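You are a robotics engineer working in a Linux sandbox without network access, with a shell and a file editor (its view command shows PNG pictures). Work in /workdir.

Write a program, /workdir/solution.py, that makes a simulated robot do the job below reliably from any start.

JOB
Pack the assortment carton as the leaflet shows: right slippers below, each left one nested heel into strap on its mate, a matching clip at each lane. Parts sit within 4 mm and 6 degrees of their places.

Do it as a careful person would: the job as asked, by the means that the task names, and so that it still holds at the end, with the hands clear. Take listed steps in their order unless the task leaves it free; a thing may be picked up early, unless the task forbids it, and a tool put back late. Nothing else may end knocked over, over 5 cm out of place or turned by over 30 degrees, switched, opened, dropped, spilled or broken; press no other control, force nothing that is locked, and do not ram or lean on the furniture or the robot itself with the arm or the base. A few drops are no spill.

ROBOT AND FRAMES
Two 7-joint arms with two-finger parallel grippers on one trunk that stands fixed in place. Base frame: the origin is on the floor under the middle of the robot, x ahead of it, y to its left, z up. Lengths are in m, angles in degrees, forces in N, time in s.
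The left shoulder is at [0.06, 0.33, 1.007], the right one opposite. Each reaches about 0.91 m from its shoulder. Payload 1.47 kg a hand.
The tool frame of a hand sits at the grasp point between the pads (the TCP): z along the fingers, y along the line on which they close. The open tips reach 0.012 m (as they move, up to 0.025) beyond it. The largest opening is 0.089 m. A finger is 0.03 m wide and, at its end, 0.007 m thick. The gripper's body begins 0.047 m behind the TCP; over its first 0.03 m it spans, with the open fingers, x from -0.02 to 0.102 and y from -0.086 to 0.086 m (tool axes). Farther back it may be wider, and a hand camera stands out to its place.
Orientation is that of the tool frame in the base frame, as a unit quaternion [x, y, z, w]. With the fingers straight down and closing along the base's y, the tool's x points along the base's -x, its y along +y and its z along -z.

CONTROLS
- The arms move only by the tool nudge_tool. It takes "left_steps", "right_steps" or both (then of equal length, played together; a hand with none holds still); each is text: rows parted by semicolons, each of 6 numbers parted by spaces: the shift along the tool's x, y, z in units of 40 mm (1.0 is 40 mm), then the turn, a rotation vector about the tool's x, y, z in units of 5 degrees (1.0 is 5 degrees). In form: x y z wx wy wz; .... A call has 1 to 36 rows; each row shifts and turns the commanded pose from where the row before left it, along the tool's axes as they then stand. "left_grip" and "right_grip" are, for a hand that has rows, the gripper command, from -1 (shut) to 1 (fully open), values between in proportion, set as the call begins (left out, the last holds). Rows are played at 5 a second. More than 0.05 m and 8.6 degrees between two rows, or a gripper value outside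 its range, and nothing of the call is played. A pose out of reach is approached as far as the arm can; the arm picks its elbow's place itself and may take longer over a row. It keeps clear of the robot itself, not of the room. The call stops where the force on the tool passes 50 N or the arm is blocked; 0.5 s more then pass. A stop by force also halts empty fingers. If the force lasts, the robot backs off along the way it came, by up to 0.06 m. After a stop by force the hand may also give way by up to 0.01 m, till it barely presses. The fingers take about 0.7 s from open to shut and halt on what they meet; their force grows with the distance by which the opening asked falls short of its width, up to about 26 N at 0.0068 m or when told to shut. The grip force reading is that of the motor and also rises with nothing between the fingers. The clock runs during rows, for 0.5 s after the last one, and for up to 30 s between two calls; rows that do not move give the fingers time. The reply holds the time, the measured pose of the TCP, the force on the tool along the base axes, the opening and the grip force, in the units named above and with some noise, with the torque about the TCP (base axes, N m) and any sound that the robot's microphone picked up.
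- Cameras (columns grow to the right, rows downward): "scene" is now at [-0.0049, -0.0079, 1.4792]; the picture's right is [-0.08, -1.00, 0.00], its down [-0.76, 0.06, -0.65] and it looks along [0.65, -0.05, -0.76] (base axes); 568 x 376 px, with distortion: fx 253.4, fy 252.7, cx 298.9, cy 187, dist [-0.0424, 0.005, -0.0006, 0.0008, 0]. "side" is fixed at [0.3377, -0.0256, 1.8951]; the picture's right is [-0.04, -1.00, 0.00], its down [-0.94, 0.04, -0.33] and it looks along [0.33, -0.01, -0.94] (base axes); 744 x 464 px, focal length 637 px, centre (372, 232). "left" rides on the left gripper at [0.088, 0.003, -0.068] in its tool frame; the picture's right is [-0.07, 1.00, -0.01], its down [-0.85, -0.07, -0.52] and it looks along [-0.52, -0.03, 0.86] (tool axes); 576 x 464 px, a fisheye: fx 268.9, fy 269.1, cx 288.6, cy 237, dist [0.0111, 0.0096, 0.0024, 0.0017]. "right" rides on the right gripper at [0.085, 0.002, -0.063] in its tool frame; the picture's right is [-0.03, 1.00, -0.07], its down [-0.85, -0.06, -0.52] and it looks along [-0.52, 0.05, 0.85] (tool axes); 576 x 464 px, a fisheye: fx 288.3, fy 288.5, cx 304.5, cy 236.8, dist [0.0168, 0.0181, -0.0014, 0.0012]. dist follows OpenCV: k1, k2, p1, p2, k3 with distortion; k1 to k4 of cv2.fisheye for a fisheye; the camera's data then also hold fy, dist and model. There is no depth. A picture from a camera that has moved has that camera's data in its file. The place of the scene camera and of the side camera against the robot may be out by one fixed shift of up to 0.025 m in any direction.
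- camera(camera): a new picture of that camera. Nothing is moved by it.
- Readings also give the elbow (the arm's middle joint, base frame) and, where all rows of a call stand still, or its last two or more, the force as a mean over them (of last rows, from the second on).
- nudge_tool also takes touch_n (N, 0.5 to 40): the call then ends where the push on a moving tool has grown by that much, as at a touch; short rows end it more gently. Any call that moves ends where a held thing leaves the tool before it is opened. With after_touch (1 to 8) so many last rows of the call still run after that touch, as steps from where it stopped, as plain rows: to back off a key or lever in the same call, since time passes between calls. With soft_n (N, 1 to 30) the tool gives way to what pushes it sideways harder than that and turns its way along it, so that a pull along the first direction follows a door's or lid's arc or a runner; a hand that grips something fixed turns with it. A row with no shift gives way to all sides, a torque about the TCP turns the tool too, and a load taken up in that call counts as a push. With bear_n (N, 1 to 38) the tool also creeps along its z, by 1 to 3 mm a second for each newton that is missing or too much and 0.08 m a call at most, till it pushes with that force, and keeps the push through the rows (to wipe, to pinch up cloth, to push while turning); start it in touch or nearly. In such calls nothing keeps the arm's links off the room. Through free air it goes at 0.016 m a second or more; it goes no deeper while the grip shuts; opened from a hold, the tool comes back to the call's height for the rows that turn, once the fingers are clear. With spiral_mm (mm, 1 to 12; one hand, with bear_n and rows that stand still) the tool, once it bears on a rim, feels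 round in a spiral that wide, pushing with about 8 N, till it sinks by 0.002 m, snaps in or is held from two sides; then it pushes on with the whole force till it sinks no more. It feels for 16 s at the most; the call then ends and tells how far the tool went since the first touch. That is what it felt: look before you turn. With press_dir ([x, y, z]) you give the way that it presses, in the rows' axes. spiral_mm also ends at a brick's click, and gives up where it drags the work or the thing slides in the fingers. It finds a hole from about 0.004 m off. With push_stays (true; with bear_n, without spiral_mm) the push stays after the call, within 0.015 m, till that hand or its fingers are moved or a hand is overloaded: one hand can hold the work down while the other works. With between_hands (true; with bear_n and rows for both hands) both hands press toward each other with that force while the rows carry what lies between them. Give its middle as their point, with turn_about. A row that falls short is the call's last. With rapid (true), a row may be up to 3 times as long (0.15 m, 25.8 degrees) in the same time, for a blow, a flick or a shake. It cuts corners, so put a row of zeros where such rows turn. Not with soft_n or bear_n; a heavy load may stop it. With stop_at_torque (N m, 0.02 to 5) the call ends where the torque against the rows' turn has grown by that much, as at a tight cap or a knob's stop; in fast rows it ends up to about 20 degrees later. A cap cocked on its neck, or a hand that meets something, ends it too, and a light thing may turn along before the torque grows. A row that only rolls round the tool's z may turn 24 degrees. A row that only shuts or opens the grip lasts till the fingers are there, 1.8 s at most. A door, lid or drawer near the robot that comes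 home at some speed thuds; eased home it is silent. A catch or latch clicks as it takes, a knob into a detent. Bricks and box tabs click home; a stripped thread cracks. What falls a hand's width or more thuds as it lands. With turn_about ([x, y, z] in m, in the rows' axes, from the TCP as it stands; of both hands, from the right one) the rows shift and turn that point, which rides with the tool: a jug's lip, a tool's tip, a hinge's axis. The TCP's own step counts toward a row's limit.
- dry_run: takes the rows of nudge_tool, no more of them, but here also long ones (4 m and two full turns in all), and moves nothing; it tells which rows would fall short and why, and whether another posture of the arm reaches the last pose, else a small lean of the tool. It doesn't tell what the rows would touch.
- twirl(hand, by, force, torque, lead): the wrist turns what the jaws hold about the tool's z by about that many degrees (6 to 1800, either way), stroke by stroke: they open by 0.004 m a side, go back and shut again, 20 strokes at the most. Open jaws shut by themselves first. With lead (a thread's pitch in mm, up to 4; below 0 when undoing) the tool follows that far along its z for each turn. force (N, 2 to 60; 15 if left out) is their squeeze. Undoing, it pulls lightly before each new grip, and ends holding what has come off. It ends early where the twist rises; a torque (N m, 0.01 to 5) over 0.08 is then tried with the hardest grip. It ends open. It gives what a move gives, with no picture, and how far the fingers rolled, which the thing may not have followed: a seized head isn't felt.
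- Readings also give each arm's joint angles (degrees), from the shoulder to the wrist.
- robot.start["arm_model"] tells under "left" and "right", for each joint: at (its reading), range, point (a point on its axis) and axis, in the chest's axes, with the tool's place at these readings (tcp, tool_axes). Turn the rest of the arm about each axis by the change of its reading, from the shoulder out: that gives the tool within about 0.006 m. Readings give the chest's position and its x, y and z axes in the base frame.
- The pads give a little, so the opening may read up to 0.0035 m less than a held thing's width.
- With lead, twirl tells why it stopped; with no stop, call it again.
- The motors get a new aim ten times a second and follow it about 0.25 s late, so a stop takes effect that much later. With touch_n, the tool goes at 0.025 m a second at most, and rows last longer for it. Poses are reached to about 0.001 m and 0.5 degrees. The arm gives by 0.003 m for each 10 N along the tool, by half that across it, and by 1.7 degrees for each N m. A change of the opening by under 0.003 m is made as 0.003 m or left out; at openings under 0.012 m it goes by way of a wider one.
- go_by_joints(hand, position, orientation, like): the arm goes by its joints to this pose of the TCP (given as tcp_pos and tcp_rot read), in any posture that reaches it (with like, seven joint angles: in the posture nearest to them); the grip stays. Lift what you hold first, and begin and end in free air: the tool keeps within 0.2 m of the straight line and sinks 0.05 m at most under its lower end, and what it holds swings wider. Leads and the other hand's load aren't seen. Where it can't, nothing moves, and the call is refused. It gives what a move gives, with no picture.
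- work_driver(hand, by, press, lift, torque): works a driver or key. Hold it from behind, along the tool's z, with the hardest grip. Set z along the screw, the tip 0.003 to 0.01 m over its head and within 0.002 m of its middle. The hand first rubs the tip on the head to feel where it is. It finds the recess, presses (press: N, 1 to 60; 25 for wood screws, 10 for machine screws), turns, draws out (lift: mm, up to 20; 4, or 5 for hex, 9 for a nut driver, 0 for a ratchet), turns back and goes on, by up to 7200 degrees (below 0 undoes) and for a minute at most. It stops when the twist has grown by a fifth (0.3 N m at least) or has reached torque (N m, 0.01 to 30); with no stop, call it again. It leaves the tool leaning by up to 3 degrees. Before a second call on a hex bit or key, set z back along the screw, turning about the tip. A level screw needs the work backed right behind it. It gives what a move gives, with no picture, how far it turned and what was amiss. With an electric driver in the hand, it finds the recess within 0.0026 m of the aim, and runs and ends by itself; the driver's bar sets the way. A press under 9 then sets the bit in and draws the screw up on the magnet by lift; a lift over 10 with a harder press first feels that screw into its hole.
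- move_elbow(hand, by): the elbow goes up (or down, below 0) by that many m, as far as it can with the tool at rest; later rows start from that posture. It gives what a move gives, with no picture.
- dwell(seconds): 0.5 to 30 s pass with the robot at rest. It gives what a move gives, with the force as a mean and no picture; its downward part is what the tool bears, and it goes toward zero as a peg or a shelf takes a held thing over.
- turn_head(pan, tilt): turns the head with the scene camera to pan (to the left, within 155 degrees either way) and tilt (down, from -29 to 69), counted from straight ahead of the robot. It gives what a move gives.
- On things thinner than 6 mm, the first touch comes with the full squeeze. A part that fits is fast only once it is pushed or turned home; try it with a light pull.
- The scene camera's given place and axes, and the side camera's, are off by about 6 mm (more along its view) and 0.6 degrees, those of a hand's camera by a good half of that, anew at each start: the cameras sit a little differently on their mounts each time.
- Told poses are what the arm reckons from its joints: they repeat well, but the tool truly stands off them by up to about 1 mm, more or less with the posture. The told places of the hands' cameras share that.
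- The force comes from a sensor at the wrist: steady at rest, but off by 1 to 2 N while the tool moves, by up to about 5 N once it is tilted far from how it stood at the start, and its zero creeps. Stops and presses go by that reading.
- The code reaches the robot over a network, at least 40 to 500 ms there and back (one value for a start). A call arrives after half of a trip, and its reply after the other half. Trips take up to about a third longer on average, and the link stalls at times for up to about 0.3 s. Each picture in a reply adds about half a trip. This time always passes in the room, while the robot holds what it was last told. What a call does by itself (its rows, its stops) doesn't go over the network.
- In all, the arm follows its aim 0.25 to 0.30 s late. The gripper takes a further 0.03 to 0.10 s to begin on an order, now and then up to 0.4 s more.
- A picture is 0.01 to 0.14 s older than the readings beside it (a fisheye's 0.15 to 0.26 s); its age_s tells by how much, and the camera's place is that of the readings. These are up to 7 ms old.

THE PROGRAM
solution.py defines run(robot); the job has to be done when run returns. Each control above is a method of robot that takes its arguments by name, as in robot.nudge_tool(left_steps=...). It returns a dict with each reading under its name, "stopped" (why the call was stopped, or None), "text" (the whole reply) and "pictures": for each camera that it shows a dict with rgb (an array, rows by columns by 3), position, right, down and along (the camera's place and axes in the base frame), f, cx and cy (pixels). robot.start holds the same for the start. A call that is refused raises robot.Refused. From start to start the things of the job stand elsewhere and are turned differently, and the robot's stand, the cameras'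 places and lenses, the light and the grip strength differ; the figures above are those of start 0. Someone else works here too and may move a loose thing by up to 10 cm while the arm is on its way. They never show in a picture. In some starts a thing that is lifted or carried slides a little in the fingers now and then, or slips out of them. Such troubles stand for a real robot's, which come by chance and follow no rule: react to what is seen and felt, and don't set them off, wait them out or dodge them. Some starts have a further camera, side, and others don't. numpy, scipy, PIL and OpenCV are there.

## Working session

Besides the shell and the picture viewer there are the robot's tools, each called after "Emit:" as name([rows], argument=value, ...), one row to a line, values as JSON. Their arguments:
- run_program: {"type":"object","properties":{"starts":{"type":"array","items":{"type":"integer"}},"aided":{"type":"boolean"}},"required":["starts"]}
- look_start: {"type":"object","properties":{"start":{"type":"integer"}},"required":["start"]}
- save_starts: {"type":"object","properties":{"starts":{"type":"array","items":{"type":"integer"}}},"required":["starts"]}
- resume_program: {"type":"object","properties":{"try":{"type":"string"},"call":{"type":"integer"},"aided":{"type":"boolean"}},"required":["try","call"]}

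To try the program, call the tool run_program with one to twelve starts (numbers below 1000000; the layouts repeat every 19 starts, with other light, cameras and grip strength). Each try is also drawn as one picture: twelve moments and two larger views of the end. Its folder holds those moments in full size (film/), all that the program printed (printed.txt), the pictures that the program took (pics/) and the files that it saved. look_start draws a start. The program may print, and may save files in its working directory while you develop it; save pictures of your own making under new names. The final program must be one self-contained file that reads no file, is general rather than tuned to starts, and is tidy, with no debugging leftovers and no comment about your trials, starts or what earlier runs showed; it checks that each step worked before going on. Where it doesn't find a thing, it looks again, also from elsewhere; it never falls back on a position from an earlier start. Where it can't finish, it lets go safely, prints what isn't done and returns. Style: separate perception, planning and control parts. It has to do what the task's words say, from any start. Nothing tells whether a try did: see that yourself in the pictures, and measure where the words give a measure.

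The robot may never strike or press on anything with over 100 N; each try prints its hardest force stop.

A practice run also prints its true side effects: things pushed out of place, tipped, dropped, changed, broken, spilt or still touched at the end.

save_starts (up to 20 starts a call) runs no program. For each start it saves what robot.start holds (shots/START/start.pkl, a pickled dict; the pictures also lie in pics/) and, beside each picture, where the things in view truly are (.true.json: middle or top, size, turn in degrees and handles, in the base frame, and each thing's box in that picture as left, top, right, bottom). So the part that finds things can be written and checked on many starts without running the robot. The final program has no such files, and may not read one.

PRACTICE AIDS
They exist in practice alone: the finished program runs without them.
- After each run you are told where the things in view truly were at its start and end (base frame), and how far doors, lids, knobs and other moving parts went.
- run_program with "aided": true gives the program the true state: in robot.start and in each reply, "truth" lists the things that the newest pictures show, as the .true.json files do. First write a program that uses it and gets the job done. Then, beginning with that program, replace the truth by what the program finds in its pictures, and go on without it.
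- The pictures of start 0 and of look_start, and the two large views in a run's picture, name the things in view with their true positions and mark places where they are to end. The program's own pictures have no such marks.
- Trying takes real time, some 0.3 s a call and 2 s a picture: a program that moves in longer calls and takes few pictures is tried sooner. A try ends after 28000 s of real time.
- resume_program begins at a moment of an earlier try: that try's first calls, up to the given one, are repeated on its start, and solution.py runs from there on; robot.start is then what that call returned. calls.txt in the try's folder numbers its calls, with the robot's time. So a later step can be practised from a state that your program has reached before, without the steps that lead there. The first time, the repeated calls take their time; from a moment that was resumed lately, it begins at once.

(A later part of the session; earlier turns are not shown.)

```bash
cd /workdir; cat src/20_view.py src/25_fit.py
```

```text
# ======================================================================================================
# Perception
# ======================================================================================================

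SEEN, FAINT = 0.45, 0.33        # the least matches at which a thing counts as seen, and as possibly seen
PRINT_SHIFT = vec(-0.03, 0.04)  # the tint of a thing against that of its print on the leaflet's warm paper


def sample(image, pixels, how=cv2.INTER_LINEAR):
    grid = pixels.astype(np.float32).reshape(-1, pixels.shape[-2], 2)
    return cv2.remap(image, grid, None, how, borderMode=cv2.BORDER_REPLICATE).reshape(*pixels.shape[:-1], -1)


def tints(colours):
    """Colours without their brightness: the logarithms of red and of blue against green."""
    logs = np.log(colours + 4)
    return logs[..., ::2] - logs[..., 1:2]


def main_tint(colours):
    return np.median(tints(colours).reshape(-1, 2), axis=0)


class View:
    """One picture of a hand's fisheye camera, with the pose and opening of the hand that took it."""

    def __init__(self, picture, hand, opening):
        axes = np.array([picture['right'], picture['down'], picture['along']], float).T
        self.told = Pose(1000 * vec(*picture['position']), Rotation.from_matrix(axes).as_matrix())
        self.pose, self.hand, self.opening = self.told, hand, opening
        self.cast = np.zeros(2)
        self.focal = vec(picture['f'], picture['fy'])
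        self.centre = vec(picture['cx'], picture['cy']) - 0.5
        self.lens = np.r_[picture['dist'][3::-1], 1.0]
        self.image = cv2.GaussianBlur(np.asarray(picture['rgb'], np.float32), (0, 0), 0.6)
        self.weight = np.ones(self.image.shape[:2], np.float32)

    def singling_out(self, tint, others):
        """The view with little weight on edges that lie away from this tint or belong to the other things."""
        view = copy.copy(self)
        miss = np.linalg.norm(tints(self.image) - self.cast - tint, axis=-1)
        alike = cv2.erode(np.exp(-(miss / 0.2) ** 4).astype(np.float32), np.ones((3, 3)))
        explained = np.zeros_like(alike)
        for thing in others:
            for pixel in self.project(thing.outline(self.pose.p)).round().astype(int):
                cv2.circle(explained, tuple(pixel.tolist()), 3, 0.8, -1)
        view.weight = cv2.dilate(alike, np.ones((11, 11))) * (1 - explained)
        return view

    def corrected(self, mount_error):
        view = copy.copy(self)
        view.pose = self.told @ mount_error
        return view

    def project(self, points):
        q = (points - self.pose.p) @ self.pose.R
        radius = np.hypot(q[..., 0], q[..., 1]) + 1e-9
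        angle = np.arctan2(radius, q[..., 2])
        return q[..., :2] * (angle * np.polyval(self.lens, angle ** 2) / radius)[..., None] * self.focal + self.centre

    def shows(self, points, screens=()):
        """Whether each point is in the picture, hidden neither by the hand nor by one of the boxes."""
        pixels = self.project(points)
        size = vec(*self.image.shape[1::-1])
        seen = np.all((pixels > 6) & (pixels < size - 7), -1) & (np.linalg.norm(pixels - size / 2, axis=-1) < 300)
        for box in hand_boxes(self.hand, self.opening) + list(screens):
            seen &= ~box.hides(self.pose.p, points, 1.0)
        return seen


def hand_boxes(hand, opening):
    """Fingers, knuckles, links and palm of a hand."""
    tip, inner = finger_reach(opening), opening / 2
    boxes = [Box(hand, (-32, -54, -130), (32, 54, -45))]
    for side in (Pose(), Pose(yaw=180)):
        boxes += [Box(hand @ side, (-15, inner, tip - 42), (15, inner + 7, tip)),
                  Box(hand @ side, (-8, inner, tip - 42), (8, inner + 13, tip - 5)),
                  Box(hand @ side, (-17, inner, tip - 54), (17, inner + 19, tip - 36)),
                  Box(hand @ side, (-17, 0, -50), (17, inner + 46, tip - 50))]
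    return boxes


def freedom(shift=(0, 0, 0), turns=(0, 0, 0), percent=0, mount_shift=0, mount_turn=0):
    """The spreads of what a fit may change. The last is the blur that widens light faces."""
    return np.r_[shift, turns, percent, [mount_shift] * 3, [mount_turn] * 3, 0.2]


ON_LEVEL = freedom((20, 20, 0.1), (0, 0, 10))
ANY_POSE = freedom((20, 20, 10), (10, 10, 10))
SAGGING = freedom((1, 1, 1), (3, 0, 1))
ANY_SIZE = freedom((20, 20, 20), (0, 0, 10), 5)
WITH_MOUNT = freedom((20, 20, 20), (0, 0, 10), 5, 4, 0.6)
MOUNT_ONLY = freedom(mount_shift=4, mount_turn=0.6)


def nearest_edges(view, points, directions, lit, reach):
    """Looks across each projected edge point for the best edge within `reach` pixels.

    Returns the normals in the picture, the edges' offsets along them and the edges' strengths (0 to 1).
    """
    pixels = view.project(points)
    along = unit(view.project(points + directions) - pixels)
    normals = along[:, ::-1] * (1, -1)
    offsets = np.arange(-reach - 1, reach + 1.1, 0.5)
    lines = pixels[:, None] + offsets[:, None] * normals[:, None]
    colours = sample(view.image, np.stack([lines + k * along[:, None] for k in (-1, 0, 1)]), cv2.INTER_CUBIC).mean(0)
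    change = colours[:, 2:] - colours[:, :-2]
    hue_change = change - change.mean(-1, keepdims=True)
    slope = np.where(lit[:, None], change @ vec(1.6, 0.6, -0.8), np.linalg.norm(change + 1.5 * hue_change, axis=-1))
    slope /= 1 + colours.mean((1, 2))[:, None] / 100
    before, here, after, offsets = slope[:, :-2], slope[:, 1:-1], slope[:, 2:], offsets[2:-2]
    peaks = np.where((here > before) & (here >= after), np.maximum(here, 0), 0)
    peaks *= sample(view.weight, lines[:, 2:-2])[..., 0] ** 2
    best = np.arange(len(points)), np.argmax(peaks * np.exp(-0.7 * (offsets / reach) ** 2), axis=1)
    fraction = (before[best] - after[best]) / np.minimum(before[best] - 2 * here[best] + after[best], -1e-6)
    return normals, offsets[best[1]] + 0.25 * np.clip(fraction, -1, 1), peaks[best] ** 2 / (peaks[best] ** 2 + 16)


def edge_evidence(thing, view, screens, reach):
    points, directions, lit = thing.edges(view.pose.p)
    seen = view.shows(points, screens)
    if seen.sum() < 5:
        return None
    return (points[seen], lit[seen]) + nearest_edges(view, points[seen], directions[seen], lit[seen], reach)


def match_of(thing, views, screens=()):
    """The share of the thing's visible edges that the pictures confirm."""
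    votes = [np.zeros(10)]
    for view in views:
        evidence = edge_evidence(thing, view, screens, 3)
        if evidence:
            points, _, _, offsets, strengths = evidence
            tolerance = np.hypot(0.6, 0.5 * view.focal[0] / np.linalg.norm(points - view.pose.p, axis=1))
            votes.append(strengths * np.exp(-0.5 * (offsets / tolerance) ** 2))
    return np.concatenate(votes).mean()


def fit(thing, views, spread, screens=(), reaches=(6, 4, 3, 2, 2), axes=np.eye(3)):
    """Moves the thing along and about the axes until its edges lie on those of the pictures.

    Returns the thing and the views; these have changed if the spread lets the camera's mount change.
    """
    free = np.flatnonzero(spread)
    total = np.zeros(len(free))
    thing, views = copy.copy(thing), [copy.copy(view) for view in views]
    for reach in reaches:
        rows, errors, weights = [], [], []
        pivot = thing.middle
        for view in views:
            evidence = edge_evidence(thing, view, screens, reach)
            if not evidence:
                continue
            points, lit, normals, offsets, strengths = evidence
            gain = ((view.project(points + 0.1 * np.eye(3)[:, None]) - view.project(points)) * normals).sum(-1).T * 10
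            rows.append(np.c_[gain @ axes, np.radians(np.cross(points - pivot, gain)) @ axes,
                              ((points - pivot) * gain).sum(1) / 100, -gain @ view.pose.R,
                              -np.radians(np.cross(points - view.pose.p, gain)) @ view.pose.R, lit][:, free])
            errors.append(offsets)
            weights.append(strengths)
        if not rows:
            break
        rows, errors, weights = np.concatenate(rows), np.concatenate(errors), np.concatenate(weights)
        step = np.zeros(len(free))
        for width in reach * vec(0.8, 0.5, 0.3, 0.2, 0.2):
            weighted = rows.T * weights / (1 + ((errors - rows @ step) / width) ** 2) ** 2
            step = np.linalg.solve(weighted @ rows + np.diag(spread[free] ** -2.0),
                                   weighted @ errors - total / spread[free] ** 2)
        total[:-1] += step[:-1]
        change = np.zeros(len(spread))
        change[free] = step
        thing.pose = thing.pose.shifted((thing.pose.p - pivot) * change[6] / 100)
        thing.pose = thing.pose.turned(axes @ change[3:6], pivot).shifted(axes @ change[:3])
        thing.scale *= 1 + change[6] / 100
        for view in views:
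            view.pose = view.pose @ Pose(change[7:10], turn(change[10:13]))
    thing.match = match_of(thing, views, screens)
    return thing, views


def stencil(cells, directions, size, lit=False):
    """Two grids that, laid over two layers of a chart, tell how well it shows edges at these cells."""
    dx, dy = unit(directions[:, :2]).T
    near = np.floor(cells[:, :2]).astype(int) + np.array(list(itertools.product((0, 1), repeat=2)))[:, None]
    shares = (1 - abs(near - cells[:, :2])).prod(-1) / len(cells)
    index = (near % size @ (size, 1)).ravel()
    return np.float32([np.bincount(index, (shares * weights).ravel(), size ** 2).reshape(size, size)
                       for weights in ((-dy, dx) if lit else (dy ** 2 - dx ** 2, -2 * dx * dy))])


class Chart:
    """A level grid over a stretch of the table, on which the pictures' edges are laid over each other."""

    def __init__(self, views, low, high, height, cell):
        self.low, self.cell, self.height = vec(*low), cell, height
        x, y = np.meshgrid(*(np.arange(a, b, cell) for a, b in zip(low, high)), indexing='ij')
        points = np.stack([x, y, np.full_like(x, height)], -1)
        edges, count = 0, 0.3
        for view in views:
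            seen = cv2.resize(view.shows(points[::4, ::4]).astype(np.float32), x.shape[::-1])[..., None] > 0.99
            pixels = view.project(points)
            picture = cv2.GaussianBlur(sample(view.image, pixels), (0, 0), 0.6)
            grey = picture.mean(-1, keepdims=True)
            gx, gy = np.gradient(picture + 1.5 * (picture - grey), axis=(0, 1)) / (1 + grey / 100)
            lines = np.dstack([(gx ** 2 - gy ** 2).sum(-1), 2 * (gx * gy).sum(-1)])
            lines /= (gx ** 2 + gy ** 2).sum(-1, keepdims=True) + 80
            light = np.dstack([gx[..., 0], gy[..., 0]])
            light /= np.sqrt((light ** 2).sum(-1, keepdims=True) + 30)
            edges = edges + seen * sample(view.weight, pixels) * np.dstack([lines, light])
            count = count + seen
        self.edges = (edges / count).astype(np.float32)

    def search(self, shape, scale, count, blur, yaws=None):
        """The places where the shape's plan fits best."""
        points, directions = shape.plan
        radius = np.linalg.norm(points[:, :2], axis=1).max() * scale
        if yaws is None:
            yaws = np.arange(0, shape.period, min(10, np.degrees(1.6 * max(blur, self.cell) / radius)))
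        layers = cv2.split(cv2.GaussianBlur(self.edges, (0, 0), blur / self.cell))[2 * shape.lit:][:2]
        half = int(radius / self.cell) + 2
        best, best_yaw = np.full(layers[0].shape, -1, np.float32), np.zeros(layers[0].shape)
        for yaw in yaws:
            R = turn(Z * yaw)
            kernels = stencil(points @ R.T * scale / self.cell + half, directions @ R.T, 2 * half + 1, shape.lit)
            score = sum(cv2.filter2D(layer, -1, kernel, borderType=cv2.BORDER_CONSTANT)
                        for layer, kernel in zip(layers, kernels))
            best_yaw[score > best] = yaw
            best = np.maximum(best, score)
        peaks = np.argwhere((best == cv2.dilate(best, np.ones((7, 7)))) & (best > 0.05))
        peaks = peaks[np.argsort(-best[tuple(peaks.T)])[:count]]
        return [Thing(shape, Pose(np.r_[self.low + peak * self.cell, self.height - points[0, 2] * scale],
                                  yaw=best_yaw[tuple(peak)]), scale, best[tuple(peak)]) for peak in peaks]


def ranked(things):
    return sorted(things, key=lambda thing: -thing.match)


def best_of(things):
    return ranked(things)[0]


def find_carton(views):
    """The carton, of unknown size and at an unknown height, and the error in the mount of the views' camera."""
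    guesses = []
    for rim in np.arange(770, 845, 8):
        chart = Chart(views, (420, -380), (1000, 330), rim, 3.0)
        for scale in (0.94, 0.97, 1.0, 1.03, 1.06):
            guesses += chart.search(plain_block(CARTON_SIZE), scale, 2, 3.0, np.arange(-16, 17, 2))
    fits = []
    for guess in ranked(guesses)[:8]:
        carton, _ = fit(Thing(CARTON, guess.pose, guess.scale), views, ANY_SIZE, reaches=(6, 5))
        fits.append(fit(carton, views, WITH_MOUNT, reaches=(5, 4, 3, 3, 2, 2)))
    carton, views = max(fits, key=lambda found: found[0].match)
    return carton, views[0].told.inverse @ views[0].pose
```

```bash
cd /workdir; cat src/30_find.py
```

```text
def overlap(a, b):
    """Whether two things would stand in each other."""
    return any(box.distance(a.spine).min() < min(a.shape.size) / 4 + 2 for box in b.boxes())


def slid_into_place(thing, views, screens):
    """A long thin thing matches nearly as well when it is off along its length, so all such places are tried."""
    places = [thing.moved(thing.pose @ Pose(X * by)) for by in range(-100, 101, 8)]
    places.sort(key=lambda place: -match_of(place, views, screens))
    return best_of(fit(place, views, ON_LEVEL, screens)[0] for place in [thing] + places[:2])


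def find_things(shapes, views, low, high, floors, scale, others, tries):
    """Things of these shapes that stand upright on one of the floor heights between `low` and `high`, best first."""
    shape, guesses, fits = shapes[0], [], []
    cell = 1.5 if shape is CLIP else 2.0 if shape.lit else 3.0
    margin = shape.size.max() * 0.55
    screens = [box for thing in others for box in thing.boxes()]
    for floor in floors:
        chart = Chart(views, vec(*low) - margin, vec(*high) + margin, floor + shape.plan[0][0, 2] * scale, cell)
        guesses += chart.search(shape, scale, 12 * tries, cell * 0.8)
    kept = []
    for guess in ranked(guesses):
        if len(kept) < tries and not any(overlap(guess, thing) for thing in others + kept):
            kept.append(guess)
    for guess in kept:
        poses = [Pose(np.r_[guess.pose.p[:2], floor], yaw=guess.pose.yaw + yaw)
                 for yaw in range(0, shape.period, 180) for floor in floors]
        thing = best_of(fit(Thing(kind, pose, scale), views, ON_LEVEL, screens)[0] for kind in shapes for pose in poses)
        fits.append(slid_into_place(thing, views, screens) if shape is DIVIDER and thing.match > 0.3 else thing)
    found = []
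    for thing in ranked(fits):
        if not any(overlap(thing, other) for other in others + found):
            found.append(thing)
    return found


def attitudes(shape, step):
    """Rotations that lay the shape in all ways, so finely that none of its points jumps by more than the step."""
    long = np.argmax(shape.size)
    swing = min(22.5, np.degrees(2 * step / shape.size[long]))
    period = 360 if shape in SLIPPERS else 180
    steepest = 20 if shape.lit else 90
    for pitch in np.linspace(-steepest, steepest, 2 * round(steepest / swing / 1.3) + 1):
        for yaw in np.linspace(0, period, int(period * cos(pitch) / swing) + 1, endpoint=False):
            for roll in np.arange(0, period, 22.5):
                yield turn(Z * yaw) @ turn((Y, X)[long] * pitch) @ turn((X, Y)[long] * roll)


def guesses_in_any_pose(shape, scale, views, spot, floor):
    """Poses of all kinds, round the spot and up to a carton's height over the floor, that fit the views' edges."""
    cell, size = (1.6, 160) if shape is CLIP else (3.6, 144 if shape.lit else 108)
    low = spot[:2] - cell * size / 2
    levels = floor + np.arange(4, 125, 5.5 * cell)
    charts = np.array([[cv2.split(cv2.GaussianBlur(Chart([view], low, low + cell * (size - 0.5), level, cell).edges,
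                                                   (0, 0), 1.0))[:2] for view in views] for level in levels])
    spectra, guesses = fft.rfft2(charts), []
    for R in attitudes(shape, 4.4 * cell):
        centred = Pose(R=R) @ Pose(-Z * shape.size[2] * scale / 2)
        gaps = levels - floor + Thing(shape, centred, scale).lowest
        possible = np.flatnonzero((gaps > -3 * cell) & (gaps < CARTON_SIZE[2] + 3 * cell))
        middle, kernels = np.r_[spot[:2], np.clip(spot[2], *levels[possible[[0, -1]]])], []
        for eye in (view.pose.p - middle for view in views):
            points, directions, _ = Thing(shape, centred, scale).edges(eye)
            rays = np.array([points, points + directions]) - eye
            here, ahead = eye - rays * eye[2] / rays[..., 2:]
            kernels.append(stencil(-here / cell, ahead - here, size))
        scores = fft.irfft2((spectra[possible] * fft.rfft2(np.array(kernels))).sum((1, 2)))
        level, *peak = np.unravel_index(np.argmax(scores), scores.shape)
        middle = np.r_[low + cell * vec(*peak), levels[possible][level]]
        guesses.append(Thing(shape, centred.shifted(middle), scale, scores.max()))
    return guesses


def distinct(things, count, distance=15, angle=25):
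    """The best of the things, leaving out those that lie nearly like a better one."""
    kept = []
    for thing in ranked(things):
        if len(kept) < count and all(np.linalg.norm(thing.middle - other.middle) > distance
                                     or angle_of(thing.pose.R.T @ other.pose.R) > angle for other in kept):
            kept.append(thing)
    return kept


def find_in_any_pose(shape, scale, views, spot, floor):
    """The likeliest poses of a thing that may lie anyhow near the spot."""
    def fitted(thing):
        return fit(thing, views, ANY_POSE, reaches=(18, 15, 12, 9, 6, 4, 3, 2))[0]
    found = []
    for thing in distinct(map(fitted, distinct(guesses_in_any_pose(shape, scale, views, spot, floor), 40)), 4):
        swings = np.minimum(20, 2000 / np.sqrt((shape.size ** 2).sum() - shape.size ** 2))
        for swing in np.concatenate([np.diag(swings) * share for share in (1, -1, 0.5, -0.5)]):
            thing = best_of([thing, fitted(thing.moved(thing.pose.turned(thing.pose.R @ swing, thing.middle)))])
        found.append(thing)
    return found


def slot_evidence(clip, views, screens):
    """Above zero if a clip's narrow faces show a stripe where its slot should be, below zero if it is rolled over."""
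    (x, _, z), steps = CLIP_SIZE / 2, np.linspace(-1, 1, 7)
    stripes = {level: [(0, 0.05)] for level in (-1, 1)}
    for view, level, side in itertools.product(views, stripes, (-1, 0, 1)):
        normal = side * X if side else level * Z
        line = [(side * x, 0, level * (8 + 2.5 * step)) if side else (11 * step, 0, level * z) for step in steps]
        points = clip.pose(np.array([line + vec(0, y, z) for y in (-3.4, -1.2, 0, 1.2, 3.4)]) * clip.scale)
        shown, facing = view.shows(points, screens).all(0), clip.pose.R @ normal @ unit(view.pose.p - clip.middle)
        if facing > 0.4 and shown.sum() > 3:
            light = np.log(sample(view.image, view.project(points[:, shown])).mean((1, 2)) + 4)
            stripes[level].append((abs(light[1:-1] - light[[0, -1]].mean()).max(), facing))
    note('  votes', *[[round(float(v), 2) for v, _ in s[1:]] for s in stripes.values()])  #dev
    low, high = (np.average(*np.transpose(votes)[:1], weights=np.transpose(votes)[1]) for votes in stripes.values())
    return low - high


def groove_evidence(piece, views, screens):
    """Above zero if an end piece's grooves show dark in the face that should have them, below zero if in the other."""
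    evidence = 0
    for view in views:
        facing = piece.facing(view.pose.p)
        probes = [(k * LANE_PITCH, np.sign(facing) * END_PIECE_SIZE[1] / 2, z) for k in (-1, 0, 1) for z in range(8, 40, 5)]
        points = piece.pose(np.array([probes, probes + 12 * X]) * piece.scale)
        shown = view.shows(points, screens).all(0)
        if abs(facing) > 0.3 and shown.sum() > 3:
            groove, plain = np.log(sample(view.image, view.project(points[:, shown])).mean((1, 2)) + 4)
            evidence += facing * (groove + 0.12 - plain)
    return evidence


def chamfer_evidence(divider, view, screens):
    """Above zero if a close view of a divider's end shows the lower corner cut off, below zero if the upper one."""
    divider, _ = fit(divider, [view], ON_LEVEL, screens)
    end, face, _ = np.sign(divider.pose.inverse(view.pose.p))
    evidence = 0
    for level, inward in ((0, 1), (1, -1)):
        corner = DIVIDER_SIZE * (end / 2, face / 2, level)
        points = np.array([divider.at(*corner + depth * vec(-end, 0, inward)) for depth in (0.7, 3.5, -1)])
        tip, inside, outside = sample(view.image, view.project(points))
        vote = np.linalg.norm(tip - inside) - np.linalg.norm(tip - outside)
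        note('  chamfer', level, '%.1f' % (inward * vote), view.shows(points, screens).all())  #dev
        evidence += inward * vote * view.shows(points, screens).all()
    return evidence


def tints_of(thing, views, screens=()):
    """The thing's tint in each view that shows it. A clip's top glares, so its faces are looked at if they show."""
    shares = np.array(list(itertools.product(np.linspace(-0.2, 0.2, 7), repeat=2)))
    height = {CARTON: FLOOR, CLIP: CLIP_SIZE[2]}.get(thing.shape, FOOTBED)
    tops, faces = [], []
    for view in views:
        patches, facing = [(tops, np.insert(shares * thing.shape.size[:2], 2, height, 1))], thing.facing(view.pose.p)
        if thing.shape is CLIP and abs(facing) > 0.2:
            patches.append((faces, np.insert(1.6 * shares + (0, 0.5), 1, np.sign(facing) / 2, 1) * CLIP_SIZE))
        for found, patch in patches:
            points = thing.pose(patch * thing.scale)
            points = points[view.shows(points, screens)]
            if len(points) > 15:
                found.append(main_tint(sample(view.image, view.project(points))) - view.cast)
    return faces or tops


def likely_lanes(misses):
    """For each lane, whether a thing whose tint misses those of the lanes by so much may belong to it."""
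    return misses < min(0.25, misses.min() + 0.12)


def read_leaflet(view):
    """Finds the leaflet's picture of the packed carton from above.

    Returns the lanes' tints from left to right and the rays to the picture's corners, or None.
    """
    u, v = np.meshgrid(np.linspace(-1.2, 1.2, 720), np.linspace(-0.9, 0.9, 540))
    rays = np.dstack([u, v, np.ones_like(u)]) @ view.pose.R.T
    picture = sample(view.image, view.project(view.pose.p + rays))
    light = picture.min(-1)
    best, best_contrast = None, 0.25
    for share in (0.85, 0.7, 0.55):
        ink = cv2.morphologyEx((light < share * np.percentile(light, 92)).astype(np.uint8), cv2.MORPH_OPEN,
                               np.ones((5, 5)))
        for contour in cv2.findContours(ink, cv2.RETR_LIST, cv2.CHAIN_APPROX_SIMPLE)[0]:
            quad = np.float32([contour[np.argmax(contour[:, 0] @ way), 0]
                               for way in ((-1, -1), (1, -1), (1, 1), (-1, 1))])
            area = cv2.contourArea(quad)
            if area < 1500 or abs(cv2.contourArea(contour) / area - 1) > 0.12:
                continue
            warp = cv2.getPerspectiveTransform(quad, np.float32([(0, 0), (100, 0), (100, 100), (0, 100)]))
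            panel = cv2.warpPerspective(picture, warp, (100, 100))
            lanes = np.stack([panel[:, middle - 4:middle + 4] for middle in (13, 38, 62, 87)])
            profile = np.log(lanes.mean((2, 3)) + 4)
            straps = np.maximum(profile[:, 23:31].mean(1), profile[:, 69:77].mean(1))
            contrast = (profile[:, 40:60].mean(1) - straps).min()
            hues = np.array([main_tint(lane[40:60]) for lane in lanes]) - view.cast
            varied = min(np.linalg.norm(a - b) for a, b in itertools.combinations(hues, 2)) > 0.08
            if varied and contrast > best_contrast:
                best, best_contrast = (hues, unit(rays[tuple(quad.astype(int).T[::-1])])), contrast
    return best


def leaflet_box(eyes, corner_rays):
    """The room that the leaflet takes up, from where its lower right picture is seen to be."""
    across = np.eye(3) - np.einsum('vci,vcj->vcij', corner_rays, corner_rays)
    a, b, c, d = np.linalg.solve(across.sum(0), np.einsum('vcij,vj->ci', across, eyes)[..., None])[..., 0]
    right = unit((b + c - a - d) * (1, 1, 0))
    normal = unit(np.cross(right, a + b - c - d))
    pose = Pose((a + b + c + d) / 4, np.c_[right, np.cross(normal, right), normal])
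    return Box(pose, (-390, -75, -12), (68, 270, 2))


def refit(thing, views, screens, radius):
    """Fits a thing that may have shifted by about the radius on its level."""
    return best_of(fit(thing.moved(thing.pose.shifted(by)), views, ON_LEVEL, screens)[0] for by in around(radius))


def unlevelled(thing, views, screens):
    """The thing with its height and tilt set free, if they then change and it matches clearly better."""
    free, _ = fit(thing, views, ANY_POSE, screens, (10, 8, 6, 4, 3, 2, 2))
    changed = abs(free.middle - thing.middle)[2] > 3.5 or angle_of(free.pose.R.T @ thing.pose.R) > 4
    return free if changed and free.match > thing.match + (0.2 if thing.shape.lit else 0.07) else thing


def fit_held(thing, view, width):
    """The slipper in the fingers, where it is seen to be. It sags there, and is squeezed below its width."""
    hand, share = thing.pose.inverse @ view.hand, min(1, view.opening / width)
    shapes = [thing.shape.squashed(share + more, hand(Z * 8) / thing.scale, hand.R[:, 1]) for more in (0, -0.02, 0.03)]
    sagged = best_of(fit(Thing(shape, thing.pose, thing.scale), [view], SAGGING, (), (12, 8, 6, 4, 3, 2),
                         thing.pose.R)[0] for shape in shapes)
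    slid = unlevelled(sagged, [view], ())
    found = thing.moved(slid.pose)
    if slid is sagged:
        change = thing.pose.inverse @ sagged.pose
        if abs(change.p[0]) < 3 and abs(change.yaw) < 3:
            found.pose = thing.pose @ Pose(change.p * Z, turn(X * bearing(change.R[1:, 1])))
    found.match = slid.match
    return found


def around(radius):
    return [vec(0, 0, 0)] + [radius * toward(angle) for angle in range(0, 360, 60) if radius]


class Bench:
    """What is known of the carton, the leaflet and the parts."""

    def __init__(self, carton):
        self.carton, self.scale, self.table = carton, carton.scale, carton.pose.p[2]
        self.parts, self.leaflet, self.lane_tints = [], None, None
        self.missing = []  # parts that have to be found anew, each where it was last known to be
        self.spots = []    # where the table has borne parts
        self.blocked = []  # poses at which a hand has failed
        x, y, _ = CARTON_SIZE / 2
        self.fixtures = [carton.box(*np.sort(vec(inner, (x + 15, y + 15, 14)) * (i, j, 1), axis=0))
                         for inner in ((x - 28, y, 0), (x, y - 28, 0))
                         for i, j in itertools.product((-1, 1), repeat=2)]  # the corner brackets; later the rack too

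    def boxes(self, *but):
        return [box for thing in [self.carton] + self.parts if thing not in but for box in thing.boxes()]

    def local(self, point):
        """The point in the carton's frame, in the measures of a set of scale 1."""
        return self.carton.pose.inverse(point) / self.scale

    def area_of(self, thing):
        """0 in the carton, 1 to its left, -1 to its right."""
        where = self.local(thing.pose.p)[:2]
        return 0 if np.all(abs(where) < CARTON_SIZE[:2] / 2 + 4) else int(np.sign(where[1]))

    def on_table(self, point):
        """Whether the table is known to go on under this point."""
        return np.linalg.norm((self.spots - point)[:, :2], axis=1).min() < 100 and self.local(point)[0] > -165

    def take_leaflet(self, views):
        """Takes the lanes' colours from the leaflet, if two views agree on them. Things are paler than their print."""
        reads = [(view.pose.p,) + read for view, read in zip(views, map(read_leaflet, views)) if read]
        for (eye_a, tints_a, rays_a), (eye_b, tints_b, rays_b) in itertools.combinations(reads, 2):
            if abs(tints_a - tints_b).max() < 0.08:
                printed = (tints_a + tints_b) / 2
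                self.lane_tints = 0.75 * printed + 0.25 * printed.mean(0) + PRINT_SHIFT
                self.leaflet = leaflet_box(np.array([eye_a, eye_b]), np.array([rays_a, rays_b]))
                return True
        return False

    def colour_misses(self, thing, views, screens):
        """How far the thing's tint is from that of each lane."""
        seen = tints_of(thing, views, screens)
        return np.linalg.norm(self.lane_tints - np.median(seen, 0), axis=1) if seen else np.ones(4)

    def sorted_out(self, misses):
        """Of things with these misses in colour, the likeliest ones that make up a set, each given its lane."""
        kept = []
        for shape, count in ((END_PIECE, 2), (DIVIDER, 3), (RIGHT_SLIPPER, 4), (LEFT_SLIPPER, 4), (CLIP, 4)):
            things = [thing for thing in misses if thing.shape is shape]
            gains = np.array([(thing.match + (not self.area_of(thing)) - 5 * misses[thing] ** 2)
                              * likely_lanes(misses[thing]) for thing in things]).reshape(-1, 4)[:, :count]
            for index, lane in zip(*linear_sum_assignment(gains, maximize=True)):
                if gains[index, lane] > 0:
                    things[index].lane = None if shape.lit else int(lane)
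                    kept.append(things[index])
        return kept

    def take_stock(self, views, area, low, high):
        """Replaces what is known of the parts in an area beside the carton by what the views show."""
        found = {part: vec(*(part.lane not in (None, lane) for lane in range(4)))
                 for part in self.parts if self.area_of(part) != area}
        for shapes, floors, tries in (((END_PIECE,), [0], 4), ((DIVIDER,), [0, RACK_FLOOR], 5), (SLIPPERS, [0], 8),
                                      ((CLIP,), [0], 10)):
            others = [self.carton, *found]
            screens = [box for thing in others for box in thing.boxes()]
            floors = self.table + self.scale * vec(*floors)
            for thing in find_things(shapes, views, low, high, floors, self.scale, others, tries):
                misses = np.zeros(4) if thing.shape.lit else self.colour_misses(thing, views, screens)
                beside = abs(self.local(thing.pose.p)[1]) > CARTON_SIZE[1] / 2 + 4 or not thing.shape.lit
                if (self.area_of(thing) == area and beside and thing.match > SEEN and any(likely_lanes(misses))
                        and not self.in_fixture(thing)):
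                    found[thing] = misses
        self.parts = self.sorted_out(found)
        for part in self.parts:
            if self.area_of(part) == area:
                self.spots += [np.r_[point[:2], self.table] for point in part.spine[10::20]]
                if part.shape is DIVIDER and part.lowest > self.table + RACK_FLOOR / 2:
                    self.fixtures.append(part.box((-85, -13.5, -RACK_FLOOR), (85, 13.5, 15)))

    def track_carton(self, views, radius=0):
        """Follows the carton, which has some play between its brackets, with all that is in it."""
        inside = [thing for thing in self.parts if self.area_of(thing) == 0]
        carton = refit(self.carton, views, self.boxes(self.carton), radius)
        note('carton', '%.2f' % carton.match, carton.pose.p - self.carton.pose.p, '%.2f' % (carton.pose.yaw - self.carton.pose.yaw))  #dev
        if carton.match > SEEN and np.linalg.norm(carton.pose.p - self.carton.pose.p) < 2 * radius + 3:
            for thing in inside:
                thing.pose = carton.pose @ self.carton.pose.inverse @ thing.pose
            self.carton.pose = carton.pose

    def track(self, part, views, radius=3):
        """Follows a part that should be about where it was. Returns whether it was found there."""
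        screens, thin = self.boxes(part), part.shape is DIVIDER
        found = refit(part, views, screens, 0 if thin and not self.area_of(part) else radius)
        if thin and self.area_of(part):
            found = slid_into_place(found, views, screens)
        if len(views) > 1 and not thin:
            found = unlevelled(found, views, screens)
        note('track', name(part), '%.2f' % found.match, (found.middle - part.middle) @ part.pose.R, 't%.0f' % found.pose.tilt, versus(found, *views[::-1]))  #dev
        if found.match < self.least_match(found):
            return False
        part.pose, part.match = found.pose, found.match
        return True

    def review(self, fallen, views):
        """Follows the parts on the table that a fallen part may have struck."""
        for part in self.parts[:]:
            if self.area_of(part) and part.box().distance(fallen.spine).min() < 60 and not self.track(part, views):
                self.mislay(part)

    def least_match(self, thing):
        """Card shows only faintly against the carton."""
        return FAINT if thing.shape.lit and not self.area_of(thing) else SEEN

    def in_fixture(self, thing):
        """Whether what looks like a clip is a part of a bracket or of the rack."""
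        return thing.shape is CLIP and any(box.distance(thing.middle) < 2.5 for box in self.fixtures)

    def has_room(self, thing):
        """Whether the thing would be above the table and in front of the leaflet, and is none of the known things."""
        spine, solids = thing.spine, self.carton.boxes() + [part.boxes()[0] for part in self.parts]
        return (spine[:, 2].min() > self.table - 5 and not self.leaflet.hides(self.carton.at(0, 0, 300), thing.middle, 8)
                and all(box.distance(spine).min() > 1 for box in solids) and not self.in_fixture(thing)
                and all(part.box().distance(spine).max() > 5 for part in self.parts if part.shape is thing.shape))

    def candidates(self, guess, views, radius):
        """Where a missing part may be, in any pose, within the radius of the place that is guessed."""
        shape, spot = guess.shape, guess.middle
        alike = [thing for thing in [self.carton] + self.parts if thing.lane == guess.lane]
        singled = [view.singling_out(0 if shape.lit else self.lane_tints[guess.lane], alike) for view in views]
        found = find_in_any_pose(shape, self.scale, singled, spot, self.table) + [refit(guess, views, self.boxes(), 3)]
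        if shape not in SLIPPERS:
            floors = self.table + self.scale * vec(0, RACK_FLOOR if shape.lit else CLIP_SEAT)
            found += find_things((shape,), views, spot[:2] - 130, spot[:2] + 130, floors, self.scale,
                                 alike * shape.lit, 4)
        for thing in found:
            thing.lane = guess.lane
            if shape is END_PIECE and thing.pose.tilt > 15 and thing.pose.R[:, 0] @ guess.pose.R[:, 0] < 0:
                thing.pose = thing.rolled_over(Y).pose  # it looks alike end for end, but a fall doesn't turn it so
            if shape is DIVIDER and thing.pose.tilt > 90:
                thing.pose = thing.rolled_over(X).pose
        note('cands', name(guess), *['\n %.2f %s t%.0f%s %s' % (t.match, self.local(t.middle).round(), t.pose.tilt, ' X'[not self.has_room(t)], versus(t, *views)) for t in distinct(found, 3)])  #dev
        return ranked(thing for thing in found if thing.match > FAINT and self.has_room(thing)
                      and np.linalg.norm((thing.middle - spot)[:2]) < radius)

    def settled(self, thing, views):
        """The thing fitted freely, or flat on what bears it if it is nearly so."""
        thing, _ = fit(thing, views, ANY_POSE, self.boxes(), (4, 3, 2, 2))
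        up = max(thing.pose.R.T[2:] if thing.shape in SLIPPERS else np.r_[thing.pose.R.T, -thing.pose.R.T], key=Z.dot)
        level = thing.moved(thing.pose.turned(np.degrees(np.cross(up, Z)), thing.middle))
        floors = [0, RACK_FLOOR * (thing.shape is DIVIDER)] if self.area_of(thing) else [FLOOR]
        floors += [CLIP_SEAT] * (thing.shape is CLIP)
        miss = min(self.scale * vec(*floors) + self.table - level.lowest, key=abs)
        if arccos(up[2]) > 5 or abs(miss) > 3.5:
            return thing
        return fit(level.moved(level.pose.shifted(Z * miss)), views, ON_LEVEL, self.boxes())[0]

    def confirmed(self, thing, views):
        """The thing as it is seen to lie, or None if it doesn't stand this closer test."""
        screens = self.boxes()
        thing = self.settled(thing, views)
        if thing.shape is CLIP or thing.shape is END_PIECE and thing.pose.tilt > 15:
            if (slot_evidence if thing.shape is CLIP else groove_evidence)(thing, views, screens) < 0:
                thing = self.settled(thing.rolled_over(X), views)
        elif thing.shape in SLIPPERS:
            mate = Thing(SLIPPERS[thing.shape is RIGHT_SLIPPER], thing.pose, self.scale)
            if self.settled(mate, views).match > thing.match + 0.05:
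                return None
        note('confirm', name(thing), '%.2f' % thing.match, self.local(thing.middle).round(), thing.pose.R[2].round(2), 'y%.0f' % thing.pose.yaw, versus(thing, *views), thing.shape.lit or (100 * self.colour_misses(thing, views, screens)).round())  #dev
        coloured = thing.shape.lit or likely_lanes(self.colour_misses(thing, views, screens))[thing.lane]
        return thing if coloured and thing.match > self.least_match(thing) + 0.15 * (thing.shape is CLIP) else None

    def mislay(self, part):
        if part in self.parts:
            self.parts.remove(part)
            self.missing.append(part)
```

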